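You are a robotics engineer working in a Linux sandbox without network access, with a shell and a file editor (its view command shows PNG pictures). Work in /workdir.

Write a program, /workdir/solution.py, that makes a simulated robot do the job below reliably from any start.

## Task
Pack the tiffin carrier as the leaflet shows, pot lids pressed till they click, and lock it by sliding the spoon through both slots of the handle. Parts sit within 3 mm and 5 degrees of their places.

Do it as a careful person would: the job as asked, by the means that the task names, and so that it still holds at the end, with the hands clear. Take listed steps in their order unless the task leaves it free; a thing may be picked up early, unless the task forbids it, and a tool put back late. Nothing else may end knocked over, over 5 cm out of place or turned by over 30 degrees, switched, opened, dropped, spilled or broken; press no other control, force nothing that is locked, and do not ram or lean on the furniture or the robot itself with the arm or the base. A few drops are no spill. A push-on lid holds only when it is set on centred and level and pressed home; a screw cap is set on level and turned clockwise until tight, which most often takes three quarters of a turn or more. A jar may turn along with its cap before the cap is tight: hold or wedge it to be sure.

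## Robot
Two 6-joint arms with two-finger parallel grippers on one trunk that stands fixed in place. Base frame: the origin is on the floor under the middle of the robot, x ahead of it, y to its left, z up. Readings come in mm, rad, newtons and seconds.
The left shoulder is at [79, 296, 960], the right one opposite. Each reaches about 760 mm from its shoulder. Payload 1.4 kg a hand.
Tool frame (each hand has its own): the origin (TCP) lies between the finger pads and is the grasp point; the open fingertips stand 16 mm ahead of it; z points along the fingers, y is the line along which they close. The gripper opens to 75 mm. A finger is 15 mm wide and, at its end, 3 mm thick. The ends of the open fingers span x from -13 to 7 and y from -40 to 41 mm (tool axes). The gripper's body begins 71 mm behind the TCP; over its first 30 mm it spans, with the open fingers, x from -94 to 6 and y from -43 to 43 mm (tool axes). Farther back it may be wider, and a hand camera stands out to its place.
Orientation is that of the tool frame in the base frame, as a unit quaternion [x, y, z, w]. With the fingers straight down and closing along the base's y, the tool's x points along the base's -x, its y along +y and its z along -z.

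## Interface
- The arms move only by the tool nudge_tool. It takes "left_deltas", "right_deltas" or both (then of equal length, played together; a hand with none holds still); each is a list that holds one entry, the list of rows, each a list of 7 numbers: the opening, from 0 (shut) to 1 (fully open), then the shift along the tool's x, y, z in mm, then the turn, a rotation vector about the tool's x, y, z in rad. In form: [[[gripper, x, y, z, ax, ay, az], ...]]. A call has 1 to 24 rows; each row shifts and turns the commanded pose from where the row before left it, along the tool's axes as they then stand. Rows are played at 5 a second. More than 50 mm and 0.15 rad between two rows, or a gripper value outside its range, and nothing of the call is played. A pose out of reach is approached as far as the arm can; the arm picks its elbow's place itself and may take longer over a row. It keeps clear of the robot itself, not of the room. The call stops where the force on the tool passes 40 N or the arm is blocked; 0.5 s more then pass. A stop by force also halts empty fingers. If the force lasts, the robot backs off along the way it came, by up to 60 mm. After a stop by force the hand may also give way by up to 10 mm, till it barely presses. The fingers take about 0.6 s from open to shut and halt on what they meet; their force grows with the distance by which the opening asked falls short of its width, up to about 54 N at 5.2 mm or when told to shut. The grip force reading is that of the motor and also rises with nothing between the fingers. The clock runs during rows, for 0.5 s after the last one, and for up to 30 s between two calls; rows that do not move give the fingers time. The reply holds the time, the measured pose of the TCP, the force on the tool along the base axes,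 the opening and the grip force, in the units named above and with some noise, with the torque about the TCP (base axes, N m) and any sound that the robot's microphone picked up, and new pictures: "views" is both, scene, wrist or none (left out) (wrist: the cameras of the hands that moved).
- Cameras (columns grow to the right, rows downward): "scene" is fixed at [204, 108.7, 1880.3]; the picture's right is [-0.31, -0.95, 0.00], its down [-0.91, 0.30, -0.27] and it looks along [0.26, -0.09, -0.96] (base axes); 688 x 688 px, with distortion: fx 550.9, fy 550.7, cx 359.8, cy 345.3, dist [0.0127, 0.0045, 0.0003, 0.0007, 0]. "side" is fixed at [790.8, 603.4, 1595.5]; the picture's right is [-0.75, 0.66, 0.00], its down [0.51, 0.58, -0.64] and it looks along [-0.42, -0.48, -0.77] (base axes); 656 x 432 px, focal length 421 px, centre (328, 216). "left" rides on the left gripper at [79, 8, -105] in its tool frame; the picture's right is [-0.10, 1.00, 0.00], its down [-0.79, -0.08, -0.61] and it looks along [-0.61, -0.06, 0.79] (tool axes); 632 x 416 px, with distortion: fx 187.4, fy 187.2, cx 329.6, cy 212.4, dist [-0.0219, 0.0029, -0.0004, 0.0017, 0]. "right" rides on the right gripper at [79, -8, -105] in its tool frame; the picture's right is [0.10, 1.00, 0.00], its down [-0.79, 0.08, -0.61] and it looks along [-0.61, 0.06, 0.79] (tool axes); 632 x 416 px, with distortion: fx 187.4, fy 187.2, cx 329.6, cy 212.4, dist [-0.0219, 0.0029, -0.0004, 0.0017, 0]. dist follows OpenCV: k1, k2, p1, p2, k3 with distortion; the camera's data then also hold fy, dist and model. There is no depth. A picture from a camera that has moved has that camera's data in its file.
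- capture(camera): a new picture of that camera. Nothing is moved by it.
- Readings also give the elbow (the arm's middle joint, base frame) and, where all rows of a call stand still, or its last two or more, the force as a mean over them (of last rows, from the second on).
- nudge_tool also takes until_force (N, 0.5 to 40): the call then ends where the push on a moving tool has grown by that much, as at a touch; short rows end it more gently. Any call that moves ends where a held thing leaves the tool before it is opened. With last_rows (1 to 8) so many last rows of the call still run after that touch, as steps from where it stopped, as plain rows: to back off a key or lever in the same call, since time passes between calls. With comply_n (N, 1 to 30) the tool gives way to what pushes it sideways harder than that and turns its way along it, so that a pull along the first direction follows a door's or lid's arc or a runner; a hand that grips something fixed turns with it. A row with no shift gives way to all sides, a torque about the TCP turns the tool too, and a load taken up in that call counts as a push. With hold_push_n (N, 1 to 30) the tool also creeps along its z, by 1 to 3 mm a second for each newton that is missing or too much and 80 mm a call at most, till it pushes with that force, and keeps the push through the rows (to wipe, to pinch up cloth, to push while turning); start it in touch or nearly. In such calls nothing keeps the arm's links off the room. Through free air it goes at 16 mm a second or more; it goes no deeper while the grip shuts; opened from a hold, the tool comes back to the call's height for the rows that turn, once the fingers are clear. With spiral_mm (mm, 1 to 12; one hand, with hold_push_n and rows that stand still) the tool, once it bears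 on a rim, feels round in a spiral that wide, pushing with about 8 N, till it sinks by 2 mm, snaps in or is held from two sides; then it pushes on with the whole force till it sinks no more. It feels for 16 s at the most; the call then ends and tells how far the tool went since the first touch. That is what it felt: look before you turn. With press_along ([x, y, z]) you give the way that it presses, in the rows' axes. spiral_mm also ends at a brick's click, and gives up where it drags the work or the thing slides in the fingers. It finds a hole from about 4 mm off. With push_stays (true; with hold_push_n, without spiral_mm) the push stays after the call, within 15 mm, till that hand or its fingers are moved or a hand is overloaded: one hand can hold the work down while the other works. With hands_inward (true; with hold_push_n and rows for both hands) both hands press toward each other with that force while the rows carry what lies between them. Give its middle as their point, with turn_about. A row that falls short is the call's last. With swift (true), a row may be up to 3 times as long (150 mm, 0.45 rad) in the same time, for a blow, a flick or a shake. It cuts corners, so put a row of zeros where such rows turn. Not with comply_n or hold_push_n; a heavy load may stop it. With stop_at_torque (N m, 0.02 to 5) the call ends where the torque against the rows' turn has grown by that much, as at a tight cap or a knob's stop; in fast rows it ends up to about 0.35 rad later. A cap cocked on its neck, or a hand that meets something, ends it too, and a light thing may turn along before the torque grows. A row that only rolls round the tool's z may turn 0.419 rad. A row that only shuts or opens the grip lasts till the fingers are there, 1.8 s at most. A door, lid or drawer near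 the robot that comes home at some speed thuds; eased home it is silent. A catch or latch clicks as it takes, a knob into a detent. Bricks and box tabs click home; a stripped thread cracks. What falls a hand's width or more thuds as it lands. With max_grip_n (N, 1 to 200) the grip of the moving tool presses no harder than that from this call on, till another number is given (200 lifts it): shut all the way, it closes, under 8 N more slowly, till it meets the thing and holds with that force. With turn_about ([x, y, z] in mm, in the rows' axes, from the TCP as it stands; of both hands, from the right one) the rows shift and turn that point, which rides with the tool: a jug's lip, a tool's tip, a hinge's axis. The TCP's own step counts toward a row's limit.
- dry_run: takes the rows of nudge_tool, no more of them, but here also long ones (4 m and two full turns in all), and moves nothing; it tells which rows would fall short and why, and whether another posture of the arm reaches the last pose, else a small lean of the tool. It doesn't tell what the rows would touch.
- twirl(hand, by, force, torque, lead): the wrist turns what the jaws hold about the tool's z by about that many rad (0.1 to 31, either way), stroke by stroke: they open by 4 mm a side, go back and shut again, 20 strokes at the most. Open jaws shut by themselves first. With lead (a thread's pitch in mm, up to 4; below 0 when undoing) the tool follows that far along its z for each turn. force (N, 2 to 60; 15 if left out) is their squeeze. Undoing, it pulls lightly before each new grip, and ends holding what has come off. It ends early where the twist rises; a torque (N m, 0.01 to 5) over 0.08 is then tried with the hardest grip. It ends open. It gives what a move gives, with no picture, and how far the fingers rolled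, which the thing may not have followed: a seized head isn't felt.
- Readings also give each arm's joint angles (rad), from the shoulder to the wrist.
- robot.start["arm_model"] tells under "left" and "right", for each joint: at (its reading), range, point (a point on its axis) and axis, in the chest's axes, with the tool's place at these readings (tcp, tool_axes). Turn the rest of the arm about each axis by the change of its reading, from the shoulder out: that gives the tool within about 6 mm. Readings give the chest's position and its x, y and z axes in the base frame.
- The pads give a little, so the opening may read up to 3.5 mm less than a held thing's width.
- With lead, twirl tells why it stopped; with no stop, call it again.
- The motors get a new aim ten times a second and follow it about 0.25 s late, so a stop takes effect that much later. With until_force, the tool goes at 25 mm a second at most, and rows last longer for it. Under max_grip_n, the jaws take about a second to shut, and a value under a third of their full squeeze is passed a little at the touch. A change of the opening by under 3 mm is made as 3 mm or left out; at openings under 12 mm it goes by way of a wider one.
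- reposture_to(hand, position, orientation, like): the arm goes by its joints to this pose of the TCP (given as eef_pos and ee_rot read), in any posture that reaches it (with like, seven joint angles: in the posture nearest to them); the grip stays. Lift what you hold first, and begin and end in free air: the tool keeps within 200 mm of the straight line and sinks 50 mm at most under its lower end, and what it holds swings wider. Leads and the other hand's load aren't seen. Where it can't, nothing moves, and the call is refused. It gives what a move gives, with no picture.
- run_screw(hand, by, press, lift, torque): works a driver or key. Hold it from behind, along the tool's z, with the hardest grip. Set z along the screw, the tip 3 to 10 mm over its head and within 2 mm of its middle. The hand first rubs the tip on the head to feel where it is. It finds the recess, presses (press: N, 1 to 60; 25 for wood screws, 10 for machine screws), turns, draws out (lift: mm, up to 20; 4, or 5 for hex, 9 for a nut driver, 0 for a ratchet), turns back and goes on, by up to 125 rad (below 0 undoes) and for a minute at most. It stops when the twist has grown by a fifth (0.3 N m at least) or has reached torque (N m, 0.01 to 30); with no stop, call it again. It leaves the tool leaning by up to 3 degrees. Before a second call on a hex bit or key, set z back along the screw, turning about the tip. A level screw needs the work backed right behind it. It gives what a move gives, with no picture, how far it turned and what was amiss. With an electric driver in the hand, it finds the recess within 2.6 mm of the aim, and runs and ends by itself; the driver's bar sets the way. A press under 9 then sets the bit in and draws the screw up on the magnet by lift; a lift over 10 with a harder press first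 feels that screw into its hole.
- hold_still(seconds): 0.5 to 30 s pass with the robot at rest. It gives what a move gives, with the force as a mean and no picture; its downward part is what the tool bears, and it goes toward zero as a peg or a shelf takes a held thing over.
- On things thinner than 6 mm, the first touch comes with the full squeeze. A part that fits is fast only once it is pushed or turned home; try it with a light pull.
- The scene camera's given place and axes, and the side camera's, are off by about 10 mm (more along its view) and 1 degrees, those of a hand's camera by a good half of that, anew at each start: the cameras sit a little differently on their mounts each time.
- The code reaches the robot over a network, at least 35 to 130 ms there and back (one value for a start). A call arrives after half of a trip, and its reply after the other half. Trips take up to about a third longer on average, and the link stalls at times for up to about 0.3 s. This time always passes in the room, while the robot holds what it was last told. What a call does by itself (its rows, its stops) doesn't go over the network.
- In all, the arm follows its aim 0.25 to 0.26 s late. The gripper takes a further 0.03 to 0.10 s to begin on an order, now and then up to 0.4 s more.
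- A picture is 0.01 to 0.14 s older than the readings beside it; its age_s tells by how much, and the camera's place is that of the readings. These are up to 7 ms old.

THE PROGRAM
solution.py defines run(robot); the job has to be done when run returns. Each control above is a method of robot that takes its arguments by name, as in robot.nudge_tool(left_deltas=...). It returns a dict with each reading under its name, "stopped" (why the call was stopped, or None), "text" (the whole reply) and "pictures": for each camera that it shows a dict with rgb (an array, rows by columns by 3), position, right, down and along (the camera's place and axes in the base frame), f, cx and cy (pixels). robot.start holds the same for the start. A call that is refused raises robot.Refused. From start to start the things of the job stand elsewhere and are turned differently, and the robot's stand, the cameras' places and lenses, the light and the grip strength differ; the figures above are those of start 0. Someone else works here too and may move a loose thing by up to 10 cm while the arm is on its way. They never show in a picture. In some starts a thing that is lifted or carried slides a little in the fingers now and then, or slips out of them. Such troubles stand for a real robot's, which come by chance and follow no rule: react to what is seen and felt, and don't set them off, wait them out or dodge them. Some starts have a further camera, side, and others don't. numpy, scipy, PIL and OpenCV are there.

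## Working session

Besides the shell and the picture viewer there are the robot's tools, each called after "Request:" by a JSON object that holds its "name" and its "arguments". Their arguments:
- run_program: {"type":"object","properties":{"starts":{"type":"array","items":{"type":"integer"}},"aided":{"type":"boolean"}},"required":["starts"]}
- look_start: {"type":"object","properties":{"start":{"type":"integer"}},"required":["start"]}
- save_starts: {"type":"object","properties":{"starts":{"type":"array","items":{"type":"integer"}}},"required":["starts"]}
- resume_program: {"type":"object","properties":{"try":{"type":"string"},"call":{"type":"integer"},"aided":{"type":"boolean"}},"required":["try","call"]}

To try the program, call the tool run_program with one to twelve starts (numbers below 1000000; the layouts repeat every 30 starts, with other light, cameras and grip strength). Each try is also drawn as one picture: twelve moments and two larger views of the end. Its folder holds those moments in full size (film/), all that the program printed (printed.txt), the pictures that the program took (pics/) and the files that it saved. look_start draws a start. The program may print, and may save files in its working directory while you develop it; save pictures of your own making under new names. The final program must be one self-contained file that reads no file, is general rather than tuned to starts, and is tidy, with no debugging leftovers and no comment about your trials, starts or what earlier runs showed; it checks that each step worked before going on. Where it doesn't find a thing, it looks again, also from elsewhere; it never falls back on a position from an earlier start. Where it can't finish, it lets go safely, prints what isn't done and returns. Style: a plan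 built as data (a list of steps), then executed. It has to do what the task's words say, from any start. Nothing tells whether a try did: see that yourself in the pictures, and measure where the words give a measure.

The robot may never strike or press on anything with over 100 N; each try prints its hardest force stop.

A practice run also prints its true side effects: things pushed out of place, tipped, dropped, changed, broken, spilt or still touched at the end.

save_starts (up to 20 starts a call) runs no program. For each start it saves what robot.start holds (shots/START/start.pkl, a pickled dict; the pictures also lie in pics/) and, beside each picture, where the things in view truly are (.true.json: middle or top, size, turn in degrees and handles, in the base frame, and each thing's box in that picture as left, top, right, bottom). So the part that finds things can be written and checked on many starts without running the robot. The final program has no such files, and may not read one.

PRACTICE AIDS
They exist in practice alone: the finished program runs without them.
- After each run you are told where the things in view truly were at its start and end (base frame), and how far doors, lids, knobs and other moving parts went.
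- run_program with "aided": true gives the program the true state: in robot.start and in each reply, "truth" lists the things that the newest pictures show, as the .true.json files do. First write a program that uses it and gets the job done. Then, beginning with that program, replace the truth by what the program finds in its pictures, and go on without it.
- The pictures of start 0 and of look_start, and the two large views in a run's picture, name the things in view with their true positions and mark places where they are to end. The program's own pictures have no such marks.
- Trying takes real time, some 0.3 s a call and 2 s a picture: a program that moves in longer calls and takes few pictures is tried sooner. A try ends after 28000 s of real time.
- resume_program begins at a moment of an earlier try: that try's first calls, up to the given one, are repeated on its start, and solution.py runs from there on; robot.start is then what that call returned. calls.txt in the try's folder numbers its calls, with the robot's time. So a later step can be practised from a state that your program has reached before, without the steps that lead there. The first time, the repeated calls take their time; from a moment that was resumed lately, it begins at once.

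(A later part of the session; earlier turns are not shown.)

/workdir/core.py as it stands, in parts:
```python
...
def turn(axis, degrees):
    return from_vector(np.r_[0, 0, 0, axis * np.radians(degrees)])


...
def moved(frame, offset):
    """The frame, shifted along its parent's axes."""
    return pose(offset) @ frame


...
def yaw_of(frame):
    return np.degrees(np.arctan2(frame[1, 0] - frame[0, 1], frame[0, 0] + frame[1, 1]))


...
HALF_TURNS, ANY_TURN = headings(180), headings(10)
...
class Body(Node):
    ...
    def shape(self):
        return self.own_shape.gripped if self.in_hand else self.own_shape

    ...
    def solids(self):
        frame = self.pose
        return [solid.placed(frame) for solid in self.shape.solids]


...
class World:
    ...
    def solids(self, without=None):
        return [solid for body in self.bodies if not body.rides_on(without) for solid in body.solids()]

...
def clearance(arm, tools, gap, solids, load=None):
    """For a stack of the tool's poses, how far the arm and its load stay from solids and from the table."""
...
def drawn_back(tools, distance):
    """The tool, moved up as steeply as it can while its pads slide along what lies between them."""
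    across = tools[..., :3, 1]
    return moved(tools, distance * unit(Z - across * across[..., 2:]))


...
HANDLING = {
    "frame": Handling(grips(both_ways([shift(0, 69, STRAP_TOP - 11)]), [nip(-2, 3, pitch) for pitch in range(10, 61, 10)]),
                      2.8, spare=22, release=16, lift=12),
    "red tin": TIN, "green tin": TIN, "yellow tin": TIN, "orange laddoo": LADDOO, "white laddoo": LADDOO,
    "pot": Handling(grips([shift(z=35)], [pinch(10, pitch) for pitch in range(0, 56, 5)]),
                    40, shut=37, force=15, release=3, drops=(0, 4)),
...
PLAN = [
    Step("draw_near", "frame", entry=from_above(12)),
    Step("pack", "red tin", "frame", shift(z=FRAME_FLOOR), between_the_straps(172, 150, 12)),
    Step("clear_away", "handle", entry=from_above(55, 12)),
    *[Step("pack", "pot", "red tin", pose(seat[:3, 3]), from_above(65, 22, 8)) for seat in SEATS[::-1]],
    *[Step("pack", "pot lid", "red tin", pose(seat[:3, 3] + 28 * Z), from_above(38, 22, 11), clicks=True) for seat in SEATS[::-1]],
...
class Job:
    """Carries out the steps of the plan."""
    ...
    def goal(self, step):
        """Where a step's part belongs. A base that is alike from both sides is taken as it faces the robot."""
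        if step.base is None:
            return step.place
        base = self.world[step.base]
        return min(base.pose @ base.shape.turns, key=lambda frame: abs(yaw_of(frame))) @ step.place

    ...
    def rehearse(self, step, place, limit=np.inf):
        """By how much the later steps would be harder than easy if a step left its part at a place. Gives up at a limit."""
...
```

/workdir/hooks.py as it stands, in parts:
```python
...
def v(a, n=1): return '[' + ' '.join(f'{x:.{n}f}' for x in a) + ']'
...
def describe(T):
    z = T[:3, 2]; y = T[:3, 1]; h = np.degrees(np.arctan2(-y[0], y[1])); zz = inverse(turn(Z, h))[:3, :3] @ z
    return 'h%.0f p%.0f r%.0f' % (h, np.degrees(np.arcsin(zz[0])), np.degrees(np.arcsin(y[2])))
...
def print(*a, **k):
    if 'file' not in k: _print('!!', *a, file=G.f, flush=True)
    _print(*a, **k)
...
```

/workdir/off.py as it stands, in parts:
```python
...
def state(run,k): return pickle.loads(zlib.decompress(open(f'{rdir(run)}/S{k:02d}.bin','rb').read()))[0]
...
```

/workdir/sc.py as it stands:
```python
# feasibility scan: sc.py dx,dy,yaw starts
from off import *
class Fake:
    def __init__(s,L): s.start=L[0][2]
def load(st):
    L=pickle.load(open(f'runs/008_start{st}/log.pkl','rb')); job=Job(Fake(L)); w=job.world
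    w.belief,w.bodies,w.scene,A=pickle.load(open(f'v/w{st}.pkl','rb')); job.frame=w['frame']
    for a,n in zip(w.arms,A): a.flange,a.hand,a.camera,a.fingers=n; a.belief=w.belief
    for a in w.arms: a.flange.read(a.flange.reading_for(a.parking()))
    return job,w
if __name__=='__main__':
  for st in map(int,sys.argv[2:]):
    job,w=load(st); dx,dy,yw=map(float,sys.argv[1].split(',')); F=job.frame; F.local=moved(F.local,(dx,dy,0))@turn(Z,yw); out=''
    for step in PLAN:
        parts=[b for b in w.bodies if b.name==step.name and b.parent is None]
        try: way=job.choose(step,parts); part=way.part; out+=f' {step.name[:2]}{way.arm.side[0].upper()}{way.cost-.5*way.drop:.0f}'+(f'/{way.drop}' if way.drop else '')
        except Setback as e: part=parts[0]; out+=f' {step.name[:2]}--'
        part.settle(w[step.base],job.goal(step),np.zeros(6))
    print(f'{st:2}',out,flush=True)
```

```bash
cd /workdir; grep -E "STEP|WAY|REHEARSE|FRAME|!!|FAILED" runs/029_start61/log.txt | cut -c1-220 | head -50; cat why.py; cat rt.py; cat sc3.py
```

```text
STEP 0 frame call 0 real 0 cpu 1 {}
 REHEARSE [564.9 -44.2 759.0 0.1 0.1 0.3] 228.0 cpu 49
 REHEARSE [529.9 -44.2 759.0 0.1 0.2 -15.7] 2.8 cpu 57
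 WAY frame right cost 2.2 drop 0 from [564.9 -44.2 759. ] pick h0 p40 r0 put h-16 p40 r0 grip [  3.5  69.  200.7]
  FRAME [532.9 -44.9 759.0 0.2 -0.0 166.0]
STEP 1 red tin call 41 real 326 cpu 60 {'nud': (29, 214), 'cap': (12, 26)}
 WAY red tin left cost 8.8 drop 0 from [451.3 298.6 759. ] pick h30 p50 r-0 put h16 p50 r0 grip [-31.2  55.9  51.6]
  FRAME [530.2 -45.1 759.2 0.2 0.2 164.1] | red tin [-1.6 0.7 3.7 -0.2 -0.0 -179.5] T[550 -50 791 y-105 t0]
STEP 2 handle call 68 real 421 cpu 65 {'nud': (48, 292), 'cap': (20, 39)}
 REHEARSE [441.4 -45.3 758.9 -0.1 -0.1 0.0] 46.7 cpu 72
 REHEARSE [451.5 298.9 759.1 0.0 0.0 0.0] 23.6 cpu 79
 WAY handle left cost 2.2 drop 0 from [441.4 -45.3 758.9] pick h-90 p0 r45 put h-90 p0 r45 grip [ 4.2 -2.  74.5]
  FRAME [530.4 -44.9 759.1 0.3 0.1 164.4] | red tin [-1.7 0.6 3.6 -0.4 0.1 -179.5] T[550 -50 791 y-105 t0]
STEP 3 pot call 88 real 535 cpu 82 {'nud': (63, 375), 'cap': (25, 48)}
 WAY pot left cost 19.4 drop 0 from [ 401.4 -209.2  758.9] pick h-50 p40 r0 put h-75 p40 r-0 grip [-5.4  0.  41.8]
!! pot: the left arm finds no clear way
 WAY pot left cost 19.4 drop 4 from [ 399.7 -209.4  759. ] pick h-50 p40 r0 put h-75 p40 r0 grip [-5.4  0.  41.8]
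!! pot: the left arm finds no clear way
 WAY pot left cost 22.4 drop 0 from [ 400.  -208.4  759. ] pick h-50 p40 r0 put h-75 p40 r0 grip [-5.4  0.  41.8]
!! pot: the left arm finds no clear way
 WAY pot left cost 20.8 drop 4 from [ 400.1 -209.7  759. ] pick h-50 p40 r0 put h-75 p40 r0 grip [-5.4  0.  41.8]
!! pot: the left arm was stopped: left hand out of reach, approached as far as the arm can
  FRAME [535.6 -49.1 759.0 0.1 0.1 165.2] | red tin [-1.6 0.4 3.6 -0.2 -0.1 -179.9] T[550 -50 791 y-105 t0]
FAILED 3 pot
STEP 4 pot call 175 real 857 cpu 110 {'nud': (133, 640), 'cap': (42, 75)}
 WAY pot right cost 9.1 drop 0 from [ 401.9 -348.8  759. ] pick h60 p35 r-0 put h55 p35 r-0 grip [-5.1  0.  42.1]
  FRAME [530.0 -41.3 758.8 0.1 0.0 164.3] | pot [79.0 197.9 -0.1 -0.1 -0.1 -164.3] T[419 -216 776 y1 t0] | pot [15.1 -29.6 6.4 0.1 -1.1 -109.8] T[542 -18 784 y-95 t0]
STEP 5 pot call 199 real 934 cpu 120 {'nud': (149, 696), 'cap': (50, 86)}
 WAY pot right cost 3.3 drop 0 from [ 401.5 -279.8  758.9] pick h70 p35 r-0 put h-6 p35 r0 grip [-5.1  0.  42.1]
  FRAME [529.8 -42.7 759.0 0.3 0.2 163.9] | pot [15.3 -27.9 7.3 0.1 -0.5 -109.7] T[542 -18 784 y-95 t0] | pot [-36.1 0.3 7.7 -0.4 -0.2 -170.0] T[584 -59 784 y-166 t0]
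STEP 6 pot lid call 221 real 1013 cpu 125 {'nud': (165, 760), 'cap': (56, 95)}
 WAY pot lid right cost 17.0 drop 0 from [ 472.  -349.2  758.9] pick h-20 p10 r0 put h64 p10 r-0 grip [-2.8  0.  21. ]
!! pot lid: the pot lid does not go in
 WAY pot lid right cost 14.1 drop 0 from [ 471.7 -279.3  759. ] pick h-0 p10 r0 put h68 p10 r0 grip [-2.8  0.  21. ]
!! pot lid: the pot lid does not go in
 WAY pot lid right cost 14.5 drop 0 from [ 471.5 -209.6  759.1] pick h10 p10 r-0 put h69 p10 r0 grip [-2.8  0.  21. ]
!! pot lid: the pot lid does not go in
 WAY pot lid right cost 12.6 drop 0 from [ 472.2 -279.3  759. ] pick h-0 p5 r0 put h69 p5 r0 grip [-2.4  0.  20.5]
!! pot lid: the pot lid does not go in
  FRAME [515.6 -51.5 758.5 0.2 -0.1 168.7] | pot [18.9 -27.2 7.8 0.3 -0.8 -109.8] T[521 -28 784 y-90 t0] | pot [-32.3 1.0 7.8 0.1 -1.0 -170.0] T[565 -66 784 y-164 t0]
FAILED 6 pot lid
STEP 7 pot lid call 635 real 2288 cpu 160 {'nud': (537, 1936), 'cap': (98, 159)}
 WAY pot lid right cost 12.7 drop 0 from [ 473.1 -349.   759. ] pick h-80 p35 r0 put h59 p35 r0 grip [-5.9  0.  21.1]
  FRAME [514.0 -49.0 758.4 0.2 0.0 169.8] | pot lid [11.8 166.4 0.6 -0.1 0.1 -169.8]  | pot lid [17.4 -26.9 34.5 0.4 0.2 -109.7] 
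STEP 8 pot lid call 668 real 2406 cpu 167 {'nud': (562, 2035), 'cap': (106, 170)}
 WAY pot lid right cost 3.8 drop 0 from [ 472.  -279.8  759.1] pick h70 p30 r-0 put h-0 p30 r0 grip [-5.3  0.  21.4]
  FRAME [513.3 -50.6 758.6 0.4 0.1 169.8] | pot lid [16.8 -27.1 34.4 1.3 -1.0 -109.9]  | pot lid [-34.0 1.0 34.1 -0.3 -0.6 -170.1] 
STEP 9 carrier lid call 695 real 2498 cpu 171 {'nud': (583, 2114), 'cap': (112, 179)}
  FRAME [513.3 -50.6 758.6 0.4 0.1 169.8] | pot lid [16.8 -27.1 34.4 1.3 -1.0 -109.9]  | pot lid [-34.0 1.0 34.1 -0.3 -0.6 -170.1] 
STEP 10 green tin call 695 real 2498 cpu 171 {'nud': (583, 2114), 'cap': (112, 179)}
from sc3 import *
def why(w,arm,T,gap,without=None):
    own=gripper_balls(gap); P=carry(T,own[:,:3]); r=own[:,3]; out=[((P[:,2]-r-759).min(),'table',own[(P[:,2]-r).argmin()])]
    for b in w.bodies:
        if not b.rides_on(without):
            d=np.min([s.distance(P) for s in b.solids()],0)-r; out.append((d.min(),b.name,own[d.argmin()]))
    return ' | '.join(f'{n} {d:.1f} {v(p,0)}' for d,n,p in sorted(out,key=lambda o:o[0])[:3])
def upto(st,place,k,away=False):
    job,w=load(st); job.frame.local=moved(square(job.frame),(*place[:2],0))@turn(Z,place[2]); job.homes={}
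    if away: w['handle'].local=job.spare_place()
    for step in PLAN[:k]:
        if step.action=='pack':
            try: p=job.choose(step).part
            except Setback: p=job.candidates(step)[0]
            p.settle(w[step.base],job.goal(step),np.zeros(6)); job.packed.append(p)
    return job,w
def show(job,k):
    step=PLAN[k]; way=job.choose(step); H=HANDLING[step.name]; print(detail(job,step,way)); w=job.world
    print('   pick',why(w,way.arm,way.origin@way.grip,H.width+H.spare))
    print('   put ',why(w,way.arm,moved(job.goal(step)@way.put_turn@way.grip,(way.drop-4*step.clicks)*Z),H.width+H.release,way.part))
# rt.py run step look : state of the job at a step, with the world as it was after a look
from off import *
G.f=sys.stdout; print=core._print
def at(run,n):
    d=rdir(run); z,data,truth=pickle.load(open(f'{d}/L{n:03d}.pkl','rb')); w,arm=pickle.loads(zlib.decompress(z)); p=Picture(data); p.pose=(arm.camera if arm else w.scene).pose; p.block_out(arm.hulls() if arm else [])
    core.DUMP=0; w.sight(p,arm); return w,arm
def why(w,arm,T,gap,without=None,load=None):
    own=gripper_balls(gap); 
    if load is not None: own=np.r_[own,load]
    P=np.r_[carry(T,own[:,:3]),arm.linkage.balls(T[None])[0,:,:3]]; r=np.r_[own[:,3],arm.linkage.balls(T[None])[0,:,3]]; out=[((P[:,2]-r-759).min(),'table',carry(inverse(T),P[(P[:,2]-r).argmin()]))]
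    for b in w.bodies:
        if not b.rides_on(without):
            d=np.min([s.distance(P) for s in b.solids()],0)-r; out.append((d.min(),b.name,carry(inverse(T),P[d.argmin()])))
    return ' | '.join(f'{n} {d:.1f} {v(p,0)}' for d,n,p in sorted(out,key=lambda o:o[0])[:2])
def loadballs(arm): return arm.load and np.concatenate([s.placed(arm.load.local).balls() for s in arm.load.shape.solids])
# offline: rehearsal and dry plan with routes on saved worlds
from sc import *
import time
G.f=sys.stdout; print=core._print
def detail(job,step,way):
    H=HANDLING[step.name]; a=way.arm; T=way.origin@way.grip; P=moved(job.goal(step)@way.put_turn@way.grip,way.drop*Z); w=job.world
    c=lambda T,g,wo:clearance(a,T[None],g,w.solids(wo))[0]
    return f'{step.name[:7]} {a.side[0]} c{way.cost:.0f} d{way.drop} {describe(T)} r{a.room(T[None])[0]:.0f} c{c(T,H.width+H.spare,None):.0f} > {describe(P)} r{a.room(P[None])[0]:.0f} c{c(P,H.width+H.release,way.part):.1f}'
def jump(arm,T): arm.flange.read(arm.flange.reading_for(T))
def trav(w,arm,T):
    try: r=route(arm,T,w.solids(arm.load)); s=str([round(float(c)) for _,c in r])
    except Setback as e: s='NOWAY'
    jump(arm,T); return s
def move(job,step,whim):
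    w=job.world; job.way=way=job.choose(step); arm,part=way.arm,way.part; H=HANDLING[step.name]; txt=detail(job,step,way)
    for a in w.arms:
        if a is not arm: txt+=' park'*(trav(w,a,a.parking())=='NOWAY')
    part.local=job.homes[part]=way.origin; T=part.pose@way.grip; r1=trav(w,arm,drawn_back(T,55)); jump(arm,T); part.settle(arm.hand,part.pose,np.zeros(6)); arm.load=part; arm.gap=H.width; jump(arm,moved(T,H.lift*Z))
    r2=trav(w,arm,job.holding_at(way,step,step.entry[0])); P=job.holding_at(way,step,(0,0,0))
    part.settle(step.base and w[step.base],job.goal(step)@way.put_turn,np.zeros(6)); arm.load=None; arm.gap=H.width+H.release; jump(arm,drawn_back(P,30))
    if VERB or way.cost-.5*way.drop>14 or 'NOWAY' in r1+r2 or 'park' in txt or step.base is None: print('  ',txt,r1,r2)
Job.move=move; VERB=os.environ.get('V')
if __name__=="__main__":
  for st in map(int,sys.argv[1:]):
    job,w=load(st); job.frame_home=job.frame.pose; job.homes={}; print('START',st,v(job.frame.pose[:2,3],0))
    for step in PLAN:
        try: getattr(job,step.action)(step,0)
        except Setback as e: print('  ',e); p=job.candidates(step)[0]; p.settle(w[step.base],job.goal(step),np.zeros(6)); job.packed.append(p)
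```

```bash
cd /workdir; cat off.py sc.py; grep -E "STEP 3|WAY pot (l|r)" runs/0{26,27,28,29}_start*/log.txt | grep -A1 "STEP 3" | grep WAY | cut -c1-170
```

```text
# offline access to the dumps: from off import *
import sys,types,glob,io
core=types.ModuleType('core'); sys.modules['core']=core
exec(open('/workdir/core.py').read()+open('/workdir/hooks.py').read().replace("\nwrap(","\n0 and wrap("),core.__dict__)
from core import *
def grid(ims,cols):
    h=max(i.shape[0] for i in ims);w=max(i.shape[1] for i in ims); M=np.zeros((h*-(-len(ims)//cols),w*cols,3),np.uint8)
    for k,i in enumerate(ims): M[k//cols*h:k//cols*h+i.shape[0],k%cols*w:k%cols*w+i.shape[1]]=i
    return M
def save(im,n='v/m0.png'): cv2.imwrite(n,im[...,::-1])
def rdir(run): return sorted(glob.glob(f'/workdir/runs/{run}*'))[0]
def look(run,n,after=True):
    "world, arm, picture (with rgb), truth of look n"
    d=rdir(run); z,data,truth=pickle.load(open(f'{d}/L{n:03d}.pkl','rb')); w,arm=pickle.loads(zlib.decompress(z))
    p=Picture(data); p.rgb=np.asarray(data['rgb'])[...,:3]; p.pose=(arm.camera if arm else w.scene).pose; p.block_out(arm.hulls() if arm else [])
    if after:
        C,B,A=pickle.load(open(f'{d}/P{n:03d}.pkl','rb'))
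        if arm: arm.hand.local=inverse(arm.flange.pose)@A[0]; arm.camera.local=inverse(A[0])@C; arm.fingers.own_shape=gripper_shape(arm.gap,arm.sign)
        p.pose=C
        for b,(_,T,b.seen,b.support) in zip(w.bodies,B): b.parent=None; b.local=T
    return w,arm,p,truth
def overlay(w,arm,p,s=2,box=None,dots=True,label=''):
    x0,y0,x1,y1=box or (0,0,p.width,p.height)
    im=cv2.resize(np.ascontiguousarray(p.rgb[y0:y1,x0:x1]),None,fx=s,fy=s,interpolation=cv2.INTER_CUBIC)
    if dots:
        class C: pose=p.pose
        S=Sighting(w.belief,p,C,w.bodies,arm and arm.fingers); S.pick_edges()
        for b,(P,_) in S.edges.items():
            for u in (p.project(carry(b.pose,P))-[x0,y0]+.5)*s-.5: cv2.circle(im,(int(u[0]*16),int(u[1]*16)),10 if s<3 else 14,(0,255,0),-1,cv2.LINE_AA,4)
    if arm: im=np.ascontiguousarray(im[::-1,::-1])
    cv2.putText(im,str(label),(3,14),0,.5,(255,255,0)); return im
def state(run,k): return pickle.loads(zlib.decompress(open(f'{rdir(run)}/S{k:02d}.bin','rb').read()))[0]
def ortho(p,T,O,U,V,ru,rv,s=4,label=''):
    u,vv=np.meshgrid(np.arange(ru[0],ru[1],1/s),np.arange(rv[1],rv[0],-1/s))
    P=carry(T,(np.array(O,float)+u[...,None]*U+vv[...,None]*V).reshape(-1,3)).reshape(u.shape+(3,))
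    im=cv2.remap(p.rgb,p.project(P).astype(np.float32),None,cv2.INTER_CUBIC); st=10
    for a in range(-(-ru[0]//st)*st,ru[1],st):
        x=int(round((a-ru[0])*s))
        if a%20==0 or s>4: cv2.putText(im,str(a),(x+2,10),0,.33,(0,255,255))
        for b in range(-(-rv[0]//st)*st,rv[1],st):
            y=int(round((rv[1]-b)*s)); im[max(y-1,0):y+1,max(x-1,0):x+1]=(0,255,0)
    for b in range(-(-rv[0]//st)*st,rv[1],st): cv2.putText(im,str(b),(0,int((rv[1]-b)*s)-2),0,.33,(0,255,255))
    cv2.putText(im,str(label),(25,25),0,.4,(255,255,0)); return im
def square(b): return min(b.pose@HALF_TURNS,key=lambda f:abs(yaw_of(f)))
# feasibility scan: sc.py dx,dy,yaw starts
from off import *
class Fake:
    def __init__(s,L): s.start=L[0][2]
def load(st):
    L=pickle.load(open(f'runs/008_start{st}/log.pkl','rb')); job=Job(Fake(L)); w=job.world
    w.belief,w.bodies,w.scene,A=pickle.load(open(f'v/w{st}.pkl','rb')); job.frame=w['frame']
    for a,n in zip(w.arms,A): a.flange,a.hand,a.camera,a.fingers=n; a.belief=w.belief
    for a in w.arms: a.flange.read(a.flange.reading_for(a.parking()))
    return job,w
if __name__=='__main__':
  for st in map(int,sys.argv[2:]):
    job,w=load(st); dx,dy,yw=map(float,sys.argv[1].split(',')); F=job.frame; F.local=moved(F.local,(dx,dy,0))@turn(Z,yw); out=''
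    for step in PLAN:
        parts=[b for b in w.bodies if b.name==step.name and b.parent is None]
        try: way=job.choose(step,parts); part=way.part; out+=f' {step.name[:2]}{way.arm.side[0].upper()}{way.cost-.5*way.drop:.0f}'+(f'/{way.drop}' if way.drop else '')
        except Setback as e: part=parts[0]; out+=f' {step.name[:2]}--'
        part.settle(w[step.base],job.goal(step),np.zeros(6))
    print(f'{st:2}',out,flush=True)
runs/026_start31/log.txt: WAY pot left cost 17.4 drop 4 from [ 433.1 -210.5  759. ] pick h-50 p40 r-0 put h-67 p40 r-0 grip [-5.4  0.  41.8]
runs/026_start33/log.txt: WAY pot left cost 9.1 drop 4 from [ 409.5 -129.2  759. ] pick h-50 p40 r-0 put h-71 p40 r-0 grip [-5.4  0.  41.8]
runs/026_start34/log.txt: WAY pot right cost 3.4 drop 0 from [ 365.4 -284.8  759. ] pick h40 p5 r0 put h51 p5 r0 grip [-3.4  0.  41.5]
runs/026_start35/log.txt: WAY pot right cost 5.3 drop 0 from [ 400.8 -290.6  759. ] pick h-30 p5 r-0 put h57 p5 r-0 grip [-3.4  0.  41.5]
runs/026_start37/log.txt: WAY pot left cost 8.3 drop 4 from [ 357.7 -109.5  759. ] pick h-60 p35 r0 put h-81 p35 r-0 grip [-5.1  0.  42.1]
runs/026_start43/log.txt: WAY pot right cost 8.2 drop 0 from [ 404.6 -277.6  759. ] pick h10 p10 r0 put h68 p10 r0 grip [-3.5  0.  42. ]
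runs/026_start52/log.txt: WAY pot left cost 4.5 drop 0 from [ 305.3 -139.7  758.9] pick h-160 p5 r-0 put h70 p4 r-0 grip [-3.4  0.  41.5]
runs/028_start32/log.txt: WAY pot right cost 3.8 drop 0 from [ 311.7 -213.8  758.9] pick h80 p5 r0 put h69 p5 r-0 grip [-3.4  0.  41.5]
runs/028_start33/log.txt: WAY pot left cost 9.8 drop 4 from [ 409.6 -129.7  759. ] pick h-50 p40 r0 put h-76 p40 r0 grip [-5.4  0.  41.8]
runs/028_start34/log.txt: WAY pot right cost 3.0 drop 0 from [ 365.  -284.8  759. ] pick h40 p5 r0 put h50 p5 r-0 grip [-3.4  0.  41.5]
runs/028_start46/log.txt: WAY pot right cost 4.4 drop 0 from [ 362.5 -219.   759. ] pick h50 p10 r0 put h62 p10 r-0 grip [-3.5  0.  42. ]
runs/029_start55/log.txt: WAY pot left cost 14.0 drop 0 from [ 425.  -206.7  759. ] pick h-50 p40 r-0 put h-73 p40 r-0 grip [-5.4  0.  41.8]
runs/029_start60/log.txt: WAY pot left cost 5.7 drop 0 from [356.7 -61.8 759. ] pick h50 p5 r-0 put h63 p5 r-0 grip [-3.4  0.  41.5]
runs/029_start61/log.txt: WAY pot left cost 19.4 drop 0 from [ 401.4 -209.2  758.9] pick h-50 p40 r0 put h-75 p40 r-0 grip [-5.4  0.  41.8]
runs/029_start63/log.txt: WAY pot left cost 9.8 drop 0 from [ 414.3 -115.4  759. ] pick h-60 p40 r0 put h-72 p40 r-0 grip [-5.4  0.  41.8]
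runs/029_start65/log.txt: WAY pot right cost 8.7 drop 0 from [ 341.6 -180.8  759. ] pick h50 p10 r0 put h67 p10 r-0 grip [-3.5  0.  42. ]
runs/029_start68/log.txt: WAY pot left cost 8.5 drop 4 from [369.  -95.1 758.9] pick h-80 p35 r0 put h-70 p35 r0 grip [-5.1  0.  42.1]
runs/029_start73/log.txt: WAY pot right cost 48.2 drop 4 from [ 412.6 -326.4  759. ] pick h80 p0 r-0 put h137 p2 r1 grip [-3.6  0.  41. ]
runs/029_start78/log.txt: WAY pot right cost 6.9 drop 0 from [ 350.5 -226.   758.9] pick h80 p10 r0 put h64 p10 r-0 grip [-3.5  0.  42. ]
runs/029_start82/log.txt: WAY pot left cost 6.6 drop 0 from [ 332.1 -118.   759. ] pick h-160 p5 r0 put h80 p5 r-0 grip [-3.4  0.  41.5]
runs/029_start89/log.txt: WAY pot left cost 10.2 drop 0 from [ 413.6 -175.8  759. ] pick h-50 p40 r-0 put h-76 p40 r0 grip [-5.4  0.  41.8]grep: runs/027_start*/log.txt: No such file or directory
```

```bash
cd /workdir; export OMP_NUM_THREADS=1; cat > fp.py <<'E'
# frame places: per-step costs. fp.py run:step|layout "ang,yaw ang,yaw.."
from sc3 import *
def costs(job,place):
    w=job.world; out=[]; ch=Job.choose
    def c(j,step,whim=0):
        try: way=ch(j,step)
        except Setback: out.append(f'{step.name[:2]}--'); raise
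        out.append(f'{step.name[:2]}{way.arm.side[0].upper()}{way.cost-.5*way.drop:.0f}'+(f'/{way.drop}' if way.drop else '')); return way
    Job.choose=c; t=job.rehearse(PLAN[0],place); Job.choose=ch
    return f'{t:5.1f} '+' '.join(out)
for a in sys.argv[2:]:
    if ':' in a: job=state(*(a.split(':')[0],int(a.split(':')[1]))); home=job.frame_home
    else: job,w=load(int(a)); home=job.frame.pose; job.homes={}
    home=min(home@HALF_TURNS,key=lambda f:abs(yaw_of(f))); print(a,v(home[:2,3],0))
    for c in sys.argv[1].split():
        ang,yaw,*far=map(float,c.split(',')); off=np.maximum((far or [41])[0]*turn(Z,ang)[:3,0],(-35,-99,0))
        print(f' {c:10}',costs(job,moved(home,off)@turn(Z,yaw)),flush=True)
E
(timeout 550 python3 fp.py "180,-16 200,-16 215,-16 232,-16 250,-16 215,-8 215,-22 145,-16 215,0" 029_start61:1 029_start73:1 > /tmp/a.txt 2>&1 &  timeout 550 python3 fp.py "180,-16 200,-16 215,-16 232,-16 250,-16 215,-8 215,-22 145,-16 110,-16" 029_start89:1 029_start63:1 > /tmp/b.txt 2>&1; wait); cat /tmp/a.txt /tmp/b.txt
```

```text
029_start61:1 [565 -44]
 REHEARSE [529.9 -44.2 759.0 0.1 0.2 -15.7] 3.8 cpu 8
 180,-16      3.8 reL8 poL14 poR9 poR3 poR13 poR13 poR4 grL7 diR13 orR5/24 orR6/29 whR5/24 whR5/20 yeR2 roR6/8 roR4/8 roR7/8 caL8 haL2 spR2
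 REHEARSE [529.9 -58.2 759.0 0.1 0.2 -15.7] 2.1 cpu 16
 200,-16      2.1 reL9 poR13 poR9 poR3 poR10 poR13 poR4 grL8 diR13 orR5/24 orR10/20 whR5/24 whR5/20 yeR1 roR5/8 roR4/8 roR6/8 caL9 haL3 spR2
 REHEARSE [531.3 -67.7 759.0 0.1 0.2 -15.7] 1.3 cpu 24
 215,-16      1.3 reL12 poR11 poR9 poR3 poR9 poR13 poR4 grL9 diR13 orR5/24 orR10/20 whR4/24 whR5/20 yeR1 roR5/8 roR4/8 roR6/8 caL10 haL3 spR2
 REHEARSE [539.7 -76.5 759.0 0.1 0.2 -15.7] 27.7 cpu 32
 232,-16     27.7 reL10 poL17/4 poR9 poR3 poR10 poR13 poR4 grL33 diR13 orR5/24 orR10/20 whR4/24 whR5/20 yeR2 roR6/8 roR4/8 roR7/8 caL11 haL3 spR3
 REHEARSE [550.9 -82.7 759.0 0.1 0.2 -15.7] 119.0 cpu 39
 250,-16    119.0 reL47 poL21/4 poR9 poR3 poR58 poR13 poR4 grL37 diR13 orR5/24 orR10/20 whR5/24 whR5/20 yeR2 roR7/8 roR5/8 roR6/16 caL15 haL3 spR4
 REHEARSE [531.3 -67.7 759.0 0.1 0.1 -7.7] 89.3 cpu 46
 215,-8      89.3 reL10 poL9/4 poR9 poR3 poR9 poR13 poR4 grL7 diR13 orR5/24 orR10/20 whR4/24 whR5/20 yeR1 roR7/8 roR4/8 roR8/8 caL10 haL3 sp--
 REHEARSE [531.3 -67.7 759.0 0.1 0.2 -21.7] 21.6 cpu 53
 215,-22     21.6 reL9 poR11 poR9 poR3 poR9 poR13 poR4 grL32 diR13 orR5/24 orR10/20 whR5/24 whR5/20 yeR1 roR5/8 roR4/8 roR6/8 caL10 haL2 spR2
 REHEARSE [531.3 -20.7 759.0 0.1 0.2 -15.7] 75.3 cpu 59
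 145,-16     75.3 reL7 poL29/4 poR9 poR3 poR69 poR13 poR4 grL6 diR13 orR5/24 orR8/24 whR6/24 whR5/20 yeR2 roR6/8 roR5/8 roR9/8 caL7 haL2 spR2
 REHEARSE [531.3 -67.7 759.0 0.1 0.1 0.3] 89.3 cpu 66
 215,0       89.3 reL9 poL9/4 poR9 poR3 poR11 poR13 poR4 grL6 diR13 orR5/24 orR5/29 whR4/24 whR5/20 yeR1 roR12/8 roR5/8 roR7/16 caL10 haL3 sp--
029_start73:1 [579 -95]
 REHEARSE [544.2 -95.3 759.0 -0.2 0.4 -16.7] 43.7 cpu 75
 180,-16     43.7 reR54 poR8 poR9 poR3 poR7 poR13 poR4 grL11 diR12 orR5/24 orR8/24 whR4/24 whR6/20 yeR1 roR5/8 roR4/8 roR6/8 caR8 haL3 spR3
 REHEARSE [544.2 -109.3 759.0 -0.2 0.4 -16.7] 10.8 cpu 84
 200,-16     10.8 reL19 poR8 poR9 poR3 poR7 poR13 poR4 grL14 diR12 orR5/24 orR8/24 whR4/24 whR6/20 yeR1 roR5/8 roR4/8 roR6/8 caR8 haR3 spR3
 REHEARSE [545.6 -118.8 759.0 -0.2 0.4 -16.7] 36.7 cpu 93
 215,-16     36.7 reR35 poR8 poR9 poR3 poR7 poR13 poR4 grL24 diR12 orR5/24 orR5/29 whR4/24 whR6/20 yeR1 roR5/8 roR4/8 roR6/8 caR8 haR3 spR4
 REHEARSE [554.0 -127.6 759.0 -0.2 0.4 -16.7] 44.2 cpu 101
 232,-16     44.2 reR12 poR8 poR9 poR3 poR7 poR13 poR4 grL55 diR12 orR5/24 orR8/24 whR4/24 whR6/20 yeR1 roR5/8 roR4/8 roR6/8 caR8 haR3 spR5
 REHEARSE [565.2 -133.9 759.0 -0.2 0.4 -16.7] 46.7 cpu 109
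 250,-16     46.7 reR12 poR10 poR9 poR3 poR8 poR13 poR4 grL58 diR12 orR5/24 orR8/24 whR4/24 whR6/20 yeR1 roR6/8 roR4/8 roR8/8 caR8 haR3 spR9
 REHEARSE [545.6 -118.8 759.0 -0.2 0.4 -8.7] 159.1 cpu 118
 215,-8     159.1 reR82 poR8 poR9 poR3 poR7 poR11 poR4 grL13 diR12 orR5/24 orR5/29 whR6/20 whR6/20 yeR1 roR6/8 roR4/8 roR7/8 caR8 haR3 sp--
 REHEARSE [545.6 -118.8 759.0 -0.2 0.3 -22.7] 22.7 cpu 127
 215,-22     22.7 reR19 poR8 poR9 poR3 poR7 poR13 poR4 grL27 diR12 orR5/24 orR8/24 whR4/24 whR6/20 yeR1 roR5/8 roR4/8 roR5/8 caR8 haR3 spR2
 REHEARSE [545.6 -71.8 759.0 -0.2 0.4 -16.7] 1.4 cpu 135
 145,-16      1.4 reL12 poR11 poR9 poR3 poR9 poR13 poR4 grL10 diR12 orR5/24 orR8/24 whR4/24 whR6/20 yeR1 roR5/8 roR4/8 roR6/8 caR8 haL2 spR2
 REHEARSE [545.6 -118.8 759.0 -0.2 0.4 -0.7] 97.6 cpu 144
 215,0       97.6 reL21 poR8 poR9 poR3 poR7 poR10 poR4 grL12 diR12 orR5/24 orR6/24 whR6/20 whR6/20 yeR1 roR9/8 roR4/8 roR8/8 caR8 haR3 sp--
029_start89:1 [577 -10]
 REHEARSE [542.4 -9.5 759.0 -0.1 0.0 -15.4] 8.1 cpu 6
 180,-16      8.1 reL9 poL10 poR9 poR4 poL18 poR13 poR5 grL3 diR13 orR5/24 orR9/24 whR7/24 whR6/20 yeR2 roR9/8 roR5/8 roR7/16 caL7 haL2 spR2
 REHEARSE [542.4 -23.6 759.0 -0.1 0.0 -15.4] 8.1 cpu 11
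 200,-16      8.1 reL9 poL10 poR9 poR4 poL18 poR13 poR4 grL4 diR13 orR5/24 orR9/24 whR6/24 whR5/20 yeR2 roR7/8 roR5/8 roR6/16 caL7 haL2 spR2
 REHEARSE [543.8 -33.0 759.0 -0.1 0.0 -15.4] 8.2 cpu 17
 215,-16      8.2 reL10 poL10 poR9 poR4 poL18 poR13 poR4 grL4 diR13 orR5/24 orR8/24 whR6/24 whR5/20 yeR2 roR7/8 roR5/8 roR10/8 caL8 haL2 spR2
 REHEARSE [552.2 -41.8 759.0 -0.1 0.0 -15.4] 8.7 cpu 23
 232,-16      8.7 reL10 poL11 poR9 poR4 poL19 poR13 poR4 grL9 diR13 orR5/24 orR8/24 whR6/24 whR5/20 yeR2 roR8/8 roR5/8 roR6/16 caL9 haL3 spR2
 REHEARSE [563.4 -48.1 759.0 -0.1 0.0 -15.4] 18.0 cpu 28
 250,-16     18.0 reL11 poL17 poR9 poR4 poL21 poR13 poR4 grL11 diR13 orR6/24 orR8/24 whR6/24 whR5/20 yeR2 roR14/8 roR5/8 roR7/16 caL10 haL3 spR3
 REHEARSE [543.8 -33.0 759.0 -0.1 0.0 -7.4] 9.5 cpu 33
 215,-8       9.5 reL9 poL10 poR9 poR3 poL18 poR13 poR4 grL4 diR13 orR5/24 orR10/20 whR5/24 whR5/20 yeR2 roR13/8 roR5/8 roR7/16 caL8 haL3 spR6
 REHEARSE [543.8 -33.0 759.0 -0.1 0.0 -21.4] 8.4 cpu 39
 215,-22      8.4 reL9 poL9/4 poR9 poR4 poL18 poR13 poR4 grL6 diR13 orR5/24 orR9/24 whR6/24 whR6/20 yeR2 roR6/8 roR5/8 roR7/8 caL8 haL2 spR2
 REHEARSE [543.8 14.0 759.0 -0.1 0.0 -15.4] 49.4 cpu 44
 145,-16     49.4 reL6 poL11 poR10 poR5 poL56 poR13 poR5 grL3 diR13 orR6/24 orR10/24 whR8/24 whR5/24 yeR2 roR15/12 roR6/8 roR7/16 caL6 haL2 spR3
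 REHEARSE [563.4 29.0 759.0 -0.1 0.0 -15.4] 74.1 cpu 49
 110,-16     74.1 reL6 poL9/4 poR10 poR9 poL18 poR16 poR8 grL4 diR13 orR7/24 orR14/29 whR11/29 whR4/29 yeL3 roR20/12 roR14/16 roR62/8 caL7 haL2 spR3
029_start63:1 [578 51]
 REHEARSE [543.1 50.6 759.0 -0.0 0.3 -15.8] 82.3 cpu 53
 180,-16     82.3 reL4 poL11 poR10 poL3 poL14 poR16 poR10 grL3 diR14 orR7/24 orR16/29 whR10/29 whR7/24 yeL2 roR20/12 roR25 roR62/8 caL6 haL2 spR3
 REHEARSE [543.1 36.6 759.0 -0.0 0.3 -15.8] 65.1 cpu 58
 200,-16     65.1 reL5 poL9/4 poR10 poL3 poL15 poR15 poR7 grL3 diR14 orR7/24 orR15/29 whR9/29 whR7/24 yeL2 roR17/12 roR10/8 roR61/8 caL6 haL2 spR3
 REHEARSE [544.6 27.1 759.0 -0.0 0.3 -15.8] 15.8 cpu 62
 215,-16     15.8 reL7 poL8/4 poR10 poL4 poL16 poR14 poR7 grL3 diR14 orR7/24 orR15/24 whR9/29 whR8/20 yeL2 roR16/12 roR8/8 roR11/16 caL6 haL2 spR3
 REHEARSE [552.9 18.3 759.0 -0.0 0.3 -15.8] 65.6 cpu 67
 232,-16     65.6 reL7 poL8/4 poR10 poL4 poL16 poR14 poR7 grL4 diR14 orR7/24 orR15/24 whR9/29 whR8/20 yeL3 roR17/12 roR9/8 roR61/8 caL6 haL2 spR3
 REHEARSE [564.1 12.1 759.0 -0.0 0.3 -15.8] 80.0 cpu 71
 250,-16     80.0 reL7 poL10/4 poR10 poL5 poL17 poR16 poR7 grL9 diR14 orR7/24 orR15/29 whR10/29 whR7/24 yeL4 roR19/12 roR18/8 roR64/8 caL7 haL2 spR4
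 REHEARSE [544.6 27.1 759.0 0.0 0.3 -7.8] 67.1 cpu 76
 215,-8      67.1 reL8 poL10 poR10 poL4 poL14 poR14 poR6 grL3 diR14 orR6/24 orR10/24 whR9/24 whR5/24 yeL2 roR18/12 roR15/8 roR63/16 caL6 haL2 spR6
 REHEARSE [544.6 27.1 759.0 -0.0 0.3 -21.8] 22.9 cpu 81
 215,-22     22.9 reL5 poL16 poR10 poL4 poL20 poR14 poR8 grL4 diR14 orR7/24 orR16/29 whR9/29 whR7/24 yeL2 roR16/12 roR7/8 roR9/16 caL6 haL2 spR2
 REHEARSE [544.6 74.1 759.0 -0.0 0.3 -15.8] 149.1 cpu 85
 145,-16    149.1 reL3 poL10 poR9/4 poL3 poL14 poR18 poL11 grL3 diR16 orR9/24 orR18/29 whR35/20 whR6/29 yeL2 roR47/16 roR20/16 roR79 caL6 haL2 spR4
 REHEARSE [564.1 89.1 759.0 -0.0 0.3 -15.8] 551.8 cpu 89
 110,-16    551.8 reL3 poL15 poR14/4 poL3 poL18 poR20 poR85 grL3 diR78 orR17/24 orR50/29 whR86/16 whR9/29 yeL2 roR110 roR109 roR95 caL6 haL2 spR6
```

```bash
cd /workdir; export OMP_NUM_THREADS=1; python3 lg.py 029_start61 3 3 | cut -c1-200 | head -40; cat > t.py <<'E'
from rt import *
job=state('029_start61',3); w=job.world; step=PLAN[3]
H=HANDLING['pot']; goal=job.goal(step)
for arm in w.arms:
    tools=goal@ANY_TURN[:,None]@H.grips
    offs=[0,8,22,43,65]
    paths=np.stack([tools,drawn_back(tools,30)]+[moved(tools,o*Z) for o in offs],2)
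    room=arm.room(paths.reshape(-1,4,4)).reshape(paths.shape[:3]).min(2)
    cl=clearance(arm,paths.reshape(-1,4,4),43,w.solids()).reshape(paths.shape[:3]).min(2)
    print(arm.side)
    for i in range(36):
        if (room[i]>-3).any() and ((room[i]>-3)&(cl[i]>-4)).any(): print(describe(tools[i,0])[:5],' '.join(f'{r:3.0f}/{c:<4.1f}' if r>-3 and c>-4 else '    .   ' for r,c in zip(room[i],cl[i])))
E
python3 t.py
```

```text
STEP 3 pot call 88
WAY pot left cost 19.4 drop 0 from [ 401.4 -209.2  758.9] pick h-50 p40 r0 put h-75 p40 r-0 grip [-5.4  0.  41.8]
c89 l12 [400.8 -204.5 860.5] lag [-2.8 -0.6 -3.4] 0.2 F [-2 3 0] g27.8
c90 l1 [399.8 -204.4 858.6] lag [-1.9 -0.7 -1.6] 0.1 F [1 -2 -1] g52.0
LOOK 31 c91 l h[0.2 1.7 -0.6] fg0.38  | pot 319 s0.37 d[0.1 -0.1 0 0 0 0]
c92 l1 [398.6 -204.9 856.7] lag [-2.8 -0.7 -2.0] 0.4 F [-0 0 1] g52.0
LOOK 32 c93 l h[-0.2 0.3 0.1] fg0.39  | pot 321 s0.33 d[-0.4 -1.7 0 0 0 0]
LOOK 33 c93 l h[-0.1 0.1 0.1] fg0.39  | pot 321 s0.33 d[0.1 0.1 0 0 0 0]
c94 l2 [397.9 -205.8 829.5] lag [-2.7 -0.4 -2.5] 0.4 F [-0 0 2] g52.0
c95 l3 [397.1 -206.2 800.5] lag [-3.2 -0.3 -2.1] 0.6 F [0 0 2] g52.0
c96 l2 [396.3 -205.8 799.8] lag [-2.4 -0.8 -1.5] 0.2 F [-1 2 -0] g38.7
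c97 l4 [394.8 -204.3 849.0] lag [-1.6 -2.0 3.6] 0.2 F [1 1 -2] g38.7 T[417 -212 825 y0 t1]
LOOK 34 c98 l h[0.5 0.5 0.9] fg0.37  | pot 226 s0.39 d[-0.1 0 -0.4 -0.1 -0.8 0]
!! pot: the left arm finds no clear way
c99 l1 [395.8 -205.5 856.1] lag [-1.1 -2.3 1.0] 0.5 F [-4 6 0] g38.7 T[419 -214 836 y0 t1]
c100 l1 [396.2 -206.5 845.1] lag [-1.7 -1.0 -1.3] 0.2 F [-1 1 -1] g38.7 T[418 -214 823 y0 t1]
c101 l2 [395.7 -206.0 829.6] lag [-1.1 -1.2 -1.8] 0.3 F [1 1 0] g38.7 T[418 -214 807 y0 t1]
c102 l2 [396.2 -206.2 813.4] lag [-1.0 -1.2 -0.6] 0.3 F [1 0 0] g38.7 T[418 -214 791 y0 t1]
c103 l1 [397.2 -206.4 800.4] lag [-1.6 -1.2 -1.1] 0.4 F [-0 -0 0] g38.7 T[419 -215 778 y0 t1]
c104 l1 [396.5 -205.9 798.1] lag [-0.9 -1.6 1.2] 0.3 F [0 -1 0] g42.9
c105 l2 [396.9 -206.5 825.1] lag [-2.0 -0.7 2.1] 0.3 F [-3 5 -1] g42.9
c106 l22 [140.4 503.3 1007.1] lag [-0.1 0.3 2.7] 0.5 F [0 0 0] g42.9
locate ['pot'] 1
LOOK 35 c107 scene  | pot 124 s0.38 d[-0.9 0.8 0 0 0 0]
c108 r11 [323.7 -229.0 1008.9] lag [-0.4 -1.5 0.3] 0.3 F [-3 -1 -2] g19.8
LOOK 36 c109 r h[-0.2 -0.1 -0.1] fg0.54  | pot 139 s0.40 d[-0.3 -0.2 0 0 0 0]
c110 r11 [142.2 -505.1 1009.3] lag [-0.4 0 -0.2] 0.4 F [-1 2 -1] g19.8
WAY pot left cost 19.4 drop 4 from [ 399.7 -209.4  759. ] pick h-50 p40 r0 put h-75 p40 r0 grip [-5.4  0.  41.8]
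c111 l22 [396.6 -205.4 860.7] lag [-1.5 -0.2 -3.0] 0.4 F [-3 3 0] g42.9
c112 l1 [397.1 -205.2 858.3] lag [-2.0 -0.3 -0.5] 0.3 F [0 -0 -1] g51.7
LOOK 37 c113 l h[-0.7 -0.4 0.6] fg0.40  | pot 323 s0.36 d[0.3 0.1 0 0 0 0]
c114 l3 [397.3 -206.0 831.1] lag [-1.7 0.1 -1.9] 0.6 F [0 -1 2] g51.7
c115 l3 [397.2 -205.5 800.1] lag [-2.2 0.1 -0.9] 0.5 F [3 -4 -1] g51.7
c116 l2 [397.4 -205.7 799.7] lag [-2.4 0.2 -0.6] 0.2 F [-2 1 0] g39.0
c117 l4 [396.2 -203.9 850.2] lag [-0.8 -1.7 3.4] 0.2 F [0 -0 -2] g39.0 T[417 -212 826 y0 t1]
LOOK 38 c118 l h[0.7 -0.6 0.6] fg0.39  | pot 226 s0.37 d[-0.1 0 -0.5 0 -0.7 0]
!! pot: the left arm finds no clear way
c119 l1 [397.5 -207.6 858.5] lag [-1.2 -0.1 -1.0] 0.4 F [1 0 0] g39.0 T[419 -215 836 y0 t1]
c120 l1 [398.6 -207.2 845.2] lag [-2.3 -0.8 -0.8] 0.2 F [3 -3 1] g39.0 T[419 -215 822 y0 t1]
c121 l2 [396.6 -207.4 830.1] lag [-1.1 -0.5 -1.1] 0.2 F [1 -0 0] g39.0 T[419 -215 807 y0 t1]
left
h-75      .        .        .        .        .        .        .        .      2/0.9   10/-3.2     .        .   
h-65      .        .        .        .        .        .        .        .      8/-2.7     .        .        .   
right
h65 p     .        .     -1/-0.3     .        .        .        .        .        .        .        .        .   
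h125      .     -0/-1.8     .        .        .        .        .        .        .        .        .        .   
h135      .      1/-2.7     .        .        .        .        .        .        .        .        .        .   
```

```bash
cd /workdir; export OMP_NUM_THREADS=1; cat lad.py; python3 lad.py roll runs/029* 2>&1 | cut -c1-200 | head -50; grep -h "TRUE roll" runs/029*/log.txt | cut -c1-150
```

```text
# lad.py kind runs: true offsets from the goal before and after the release, in the axes of the hand's heading
import sys,re,glob,pickle,numpy as np
kind=sys.argv[1]; A=[]
for d in sorted(sum((glob.glob(f'runs/{r}*') for r in sys.argv[2:]),[])):
    last=None
    for l in open(d+'/log.txt'):
        m=re.match(r' WAY (.*) (left|right) cost ([\d.]+) drop (\d+).* put h(-?\d+) p(-?\d+) r(-?\d+)',l)
        if m: way=m.groups()
        m=re.search(r'^   c\d+ .* T\[(\S+) (\S+) (\S+) y',l)
        if m: last=np.array(m.groups(),float)
        m=re.match(r'  LOOK (\d+)',l)
        if m: n=int(m.group(1))
        m=re.match(r'  TRUE (.*'+kind+r') \[(\S+) (\S+) (\S+)\].* est \[(\S+) (\S+) .* goal \[(\S+) (\S+)',l)
        if m:
            truth=pickle.load(open(f'{d}/L{n:03d}.pkl','rb'))[2]; g=[t for t in truth if t['name']=='green tin']
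            if not g: continue
            g=g[0]; a=np.radians((g['yaw']+180)%180-90); R=np.array([[np.cos(a),-np.sin(a)],[np.sin(a),np.cos(a)]]); v=np.array(m.groups()[1:],float)
            h=np.radians(float(way[4])); H=np.array([[np.cos(h),np.sin(h)],[-np.sin(h),np.cos(h)]])
            goal=np.array(g['centre'][:2])+R@v[5:7]; pre=H@(last[:2]-goal); post=H@R@(v[:2]-v[5:7]); A.append(np.r_[pre,post])
            print(d[5:].replace('_start',':'),way[0][0],way[1][0],'d'+way[3],'h%s p%s r%s'%way[4:],v[5:7].astype(int),'pre %.1f %.1f post %.1f %.1f'%(*pre,*post),'tilt',g['tilt'])
A=np.array(A); ok=np.abs(A).max(1)<6; print(A[ok].mean(0).round(2),A[ok].std(0).round(2),(A[ok,2:]-A[ok,:2]).std(0).round(2))
Traceback (most recent call last):
  File "/workdir/lad.py", line 21, in <module>
    A=np.array(A); ok=np.abs(A).max(1)<6; print(A[ok].mean(0).round(2),A[ok].std(0).round(2),(A[ok,2:]-A[ok,:2]).std(0).round(2))
                      ~~~~~~~~~~~~~^^^
numpy.exceptions.AxisError: axis 1 is out of bounds for array of dimension 1
  TRUE roll [33.9 1.4 36.0] yaw -1 tilt 1 basetilt 1 est [-1.2 0.2 0.0 0.0 -0.0 -0.4] goal [34.0 0.0 3.4]
  TRUE roll [-0.6 1.9 36.0] yaw 0 tilt 1 basetilt 1 est [0.9 0.4 0.0 0.0 0.0 -0.2] goal [0.0 0.0 3.4]
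  TRUE roll [-32.3 0.1 36.0] yaw -1 tilt 1 basetilt 1 est [1.5 -0.7 -0.0 -0.0 -0.0 0.1] goal [-34.0 0.0 3.4]
  TRUE roll [32.0 -1.4 37.0] yaw 0 tilt 1 basetilt 1 est [-2.1 0.4 0.0 0.0 0.0 -0.3] goal [34.0 0.0 3.4]
  TRUE roll [-0.4 -3.1 37.0] yaw 1 tilt 1 basetilt 1 est [-1.8 0.5 0.0 0.0 0.0 0.1] goal [0.0 0.0 3.4]
  TRUE roll [-31.4 -1.6 36.0] yaw 1 tilt 1 basetilt 1 est [2.8 0.3 -0.0 -0.0 -0.0 -0.6] goal [-34.0 0.0 3.4]
  TRUE roll [33.7 -0.6 36.0] yaw 3 tilt 1 basetilt 1 est [-1.1 0.4 0.0 -0.0 0.0 0.6] goal [34.0 0.0 3.4]
  TRUE roll [1.4 -1.8 36.0] yaw -1 tilt 1 basetilt 1 est [0.7 0.7 0.0 -0.0 -0.0 -0.0] goal [0.0 0.0 3.4]
  TRUE roll [-32.2 -2.2 36.0] yaw 0 tilt 1 basetilt 1 est [1.8 -0.9 -0.0 -0.0 0.0 0.4] goal [-34.0 0.0 3.4]
  TRUE roll [34.4 -0.1 36.0] yaw 1 tilt 1 basetilt 1 est [-0.9 -0.1 0.0 -0.0 -0.0 0.1] goal [34.0 0.0 3.4]
  TRUE roll [0.0 0.0 36.0] yaw 1 tilt 1 basetilt 1 est [-1.2 1.1 0.0 -0.0 0.0 -0.1] goal [0.0 0.0 3.4]
  TRUE roll [-31.7 1.6 36.0] yaw 0 tilt 1 basetilt 1 est [6.6 0.4 0.0 -0.0 -0.0 -179.2] goal [-34.0 0.0 3.4]
  TRUE roll [35.4 -0.2 36.0] yaw -2 tilt 1 basetilt 1 est [0.7 -0.3 -0.0 -0.0 0.0 -1.3] goal [34.0 0.0 3.4]
  TRUE roll [-0.0 0.0 36.0] yaw -1 tilt 1 basetilt 1 est [-1.0 0.3 0.0 -0.0 0.0 0.1] goal [0.0 0.0 3.4]
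  TRUE roll [-34.2 -0.4 36.0] yaw -1 tilt 1 basetilt 1 est [0.3 -1.1 -0.1 -0.0 0.0 0.6] goal [-34.0 0.0 3.4]
  TRUE roll [31.4 0.3 36.0] yaw -1 tilt 1 basetilt 1 est [-2.5 0.7 0.0 0.0 0.0 -0.2] goal [34.0 0.0 3.4]
  TRUE roll [31.4 0.3 36.0] yaw -1 tilt 1 basetilt 1 est [0.4 -0.6 0.0 0.0 0.0 -0.3] goal [0.0 0.0 3.4]
  TRUE roll [0.4 -0.9 36.0] yaw -1 tilt 1 basetilt 1 est [0.9 -0.4 -0.0 -0.0 0.0 -0.3] goal [-34.0 0.0 3.4]
  TRUE roll [33.0 0.6 36.0] yaw 0 tilt 0 basetilt 0 est [-0.7 0.3 -0.0 -0.0 -0.0 0.2] goal [34.0 0.0 3.4]
  TRUE roll [-2.0 1.0 36.0] yaw -1 tilt 0 basetilt 0 est [-5.8 0.3 0.0 0.0 0.0 -0.4] goal [0.0 0.0 3.4]
  TRUE roll [-33.0 0.4 36.0] yaw 0 tilt 0 basetilt 0 est [0.4 -1.0 -0.1 -0.0 0.0 0.5] goal [-34.0 0.0 3.4]
  TRUE roll [33.9 1.4 36.0] yaw 0 tilt 1 basetilt 1 est [-0.6 -1.0 -0.0 -0.0 0.0 -0.4] goal [34.0 0.0 3.4]
  TRUE roll [0.4 2.2 36.0] yaw 0 tilt 1 basetilt 1 est [-1.5 -0.5 -0.0 -0.0 -0.0 -0.1] goal [0.0 0.0 3.4]
  TRUE roll [-33.8 1.8 36.0] yaw 1 tilt 1 basetilt 1 est [-0.3 0.2 -0.0 -0.0 -0.0 -0.2] goal [-34.0 0.0 3.4]
```

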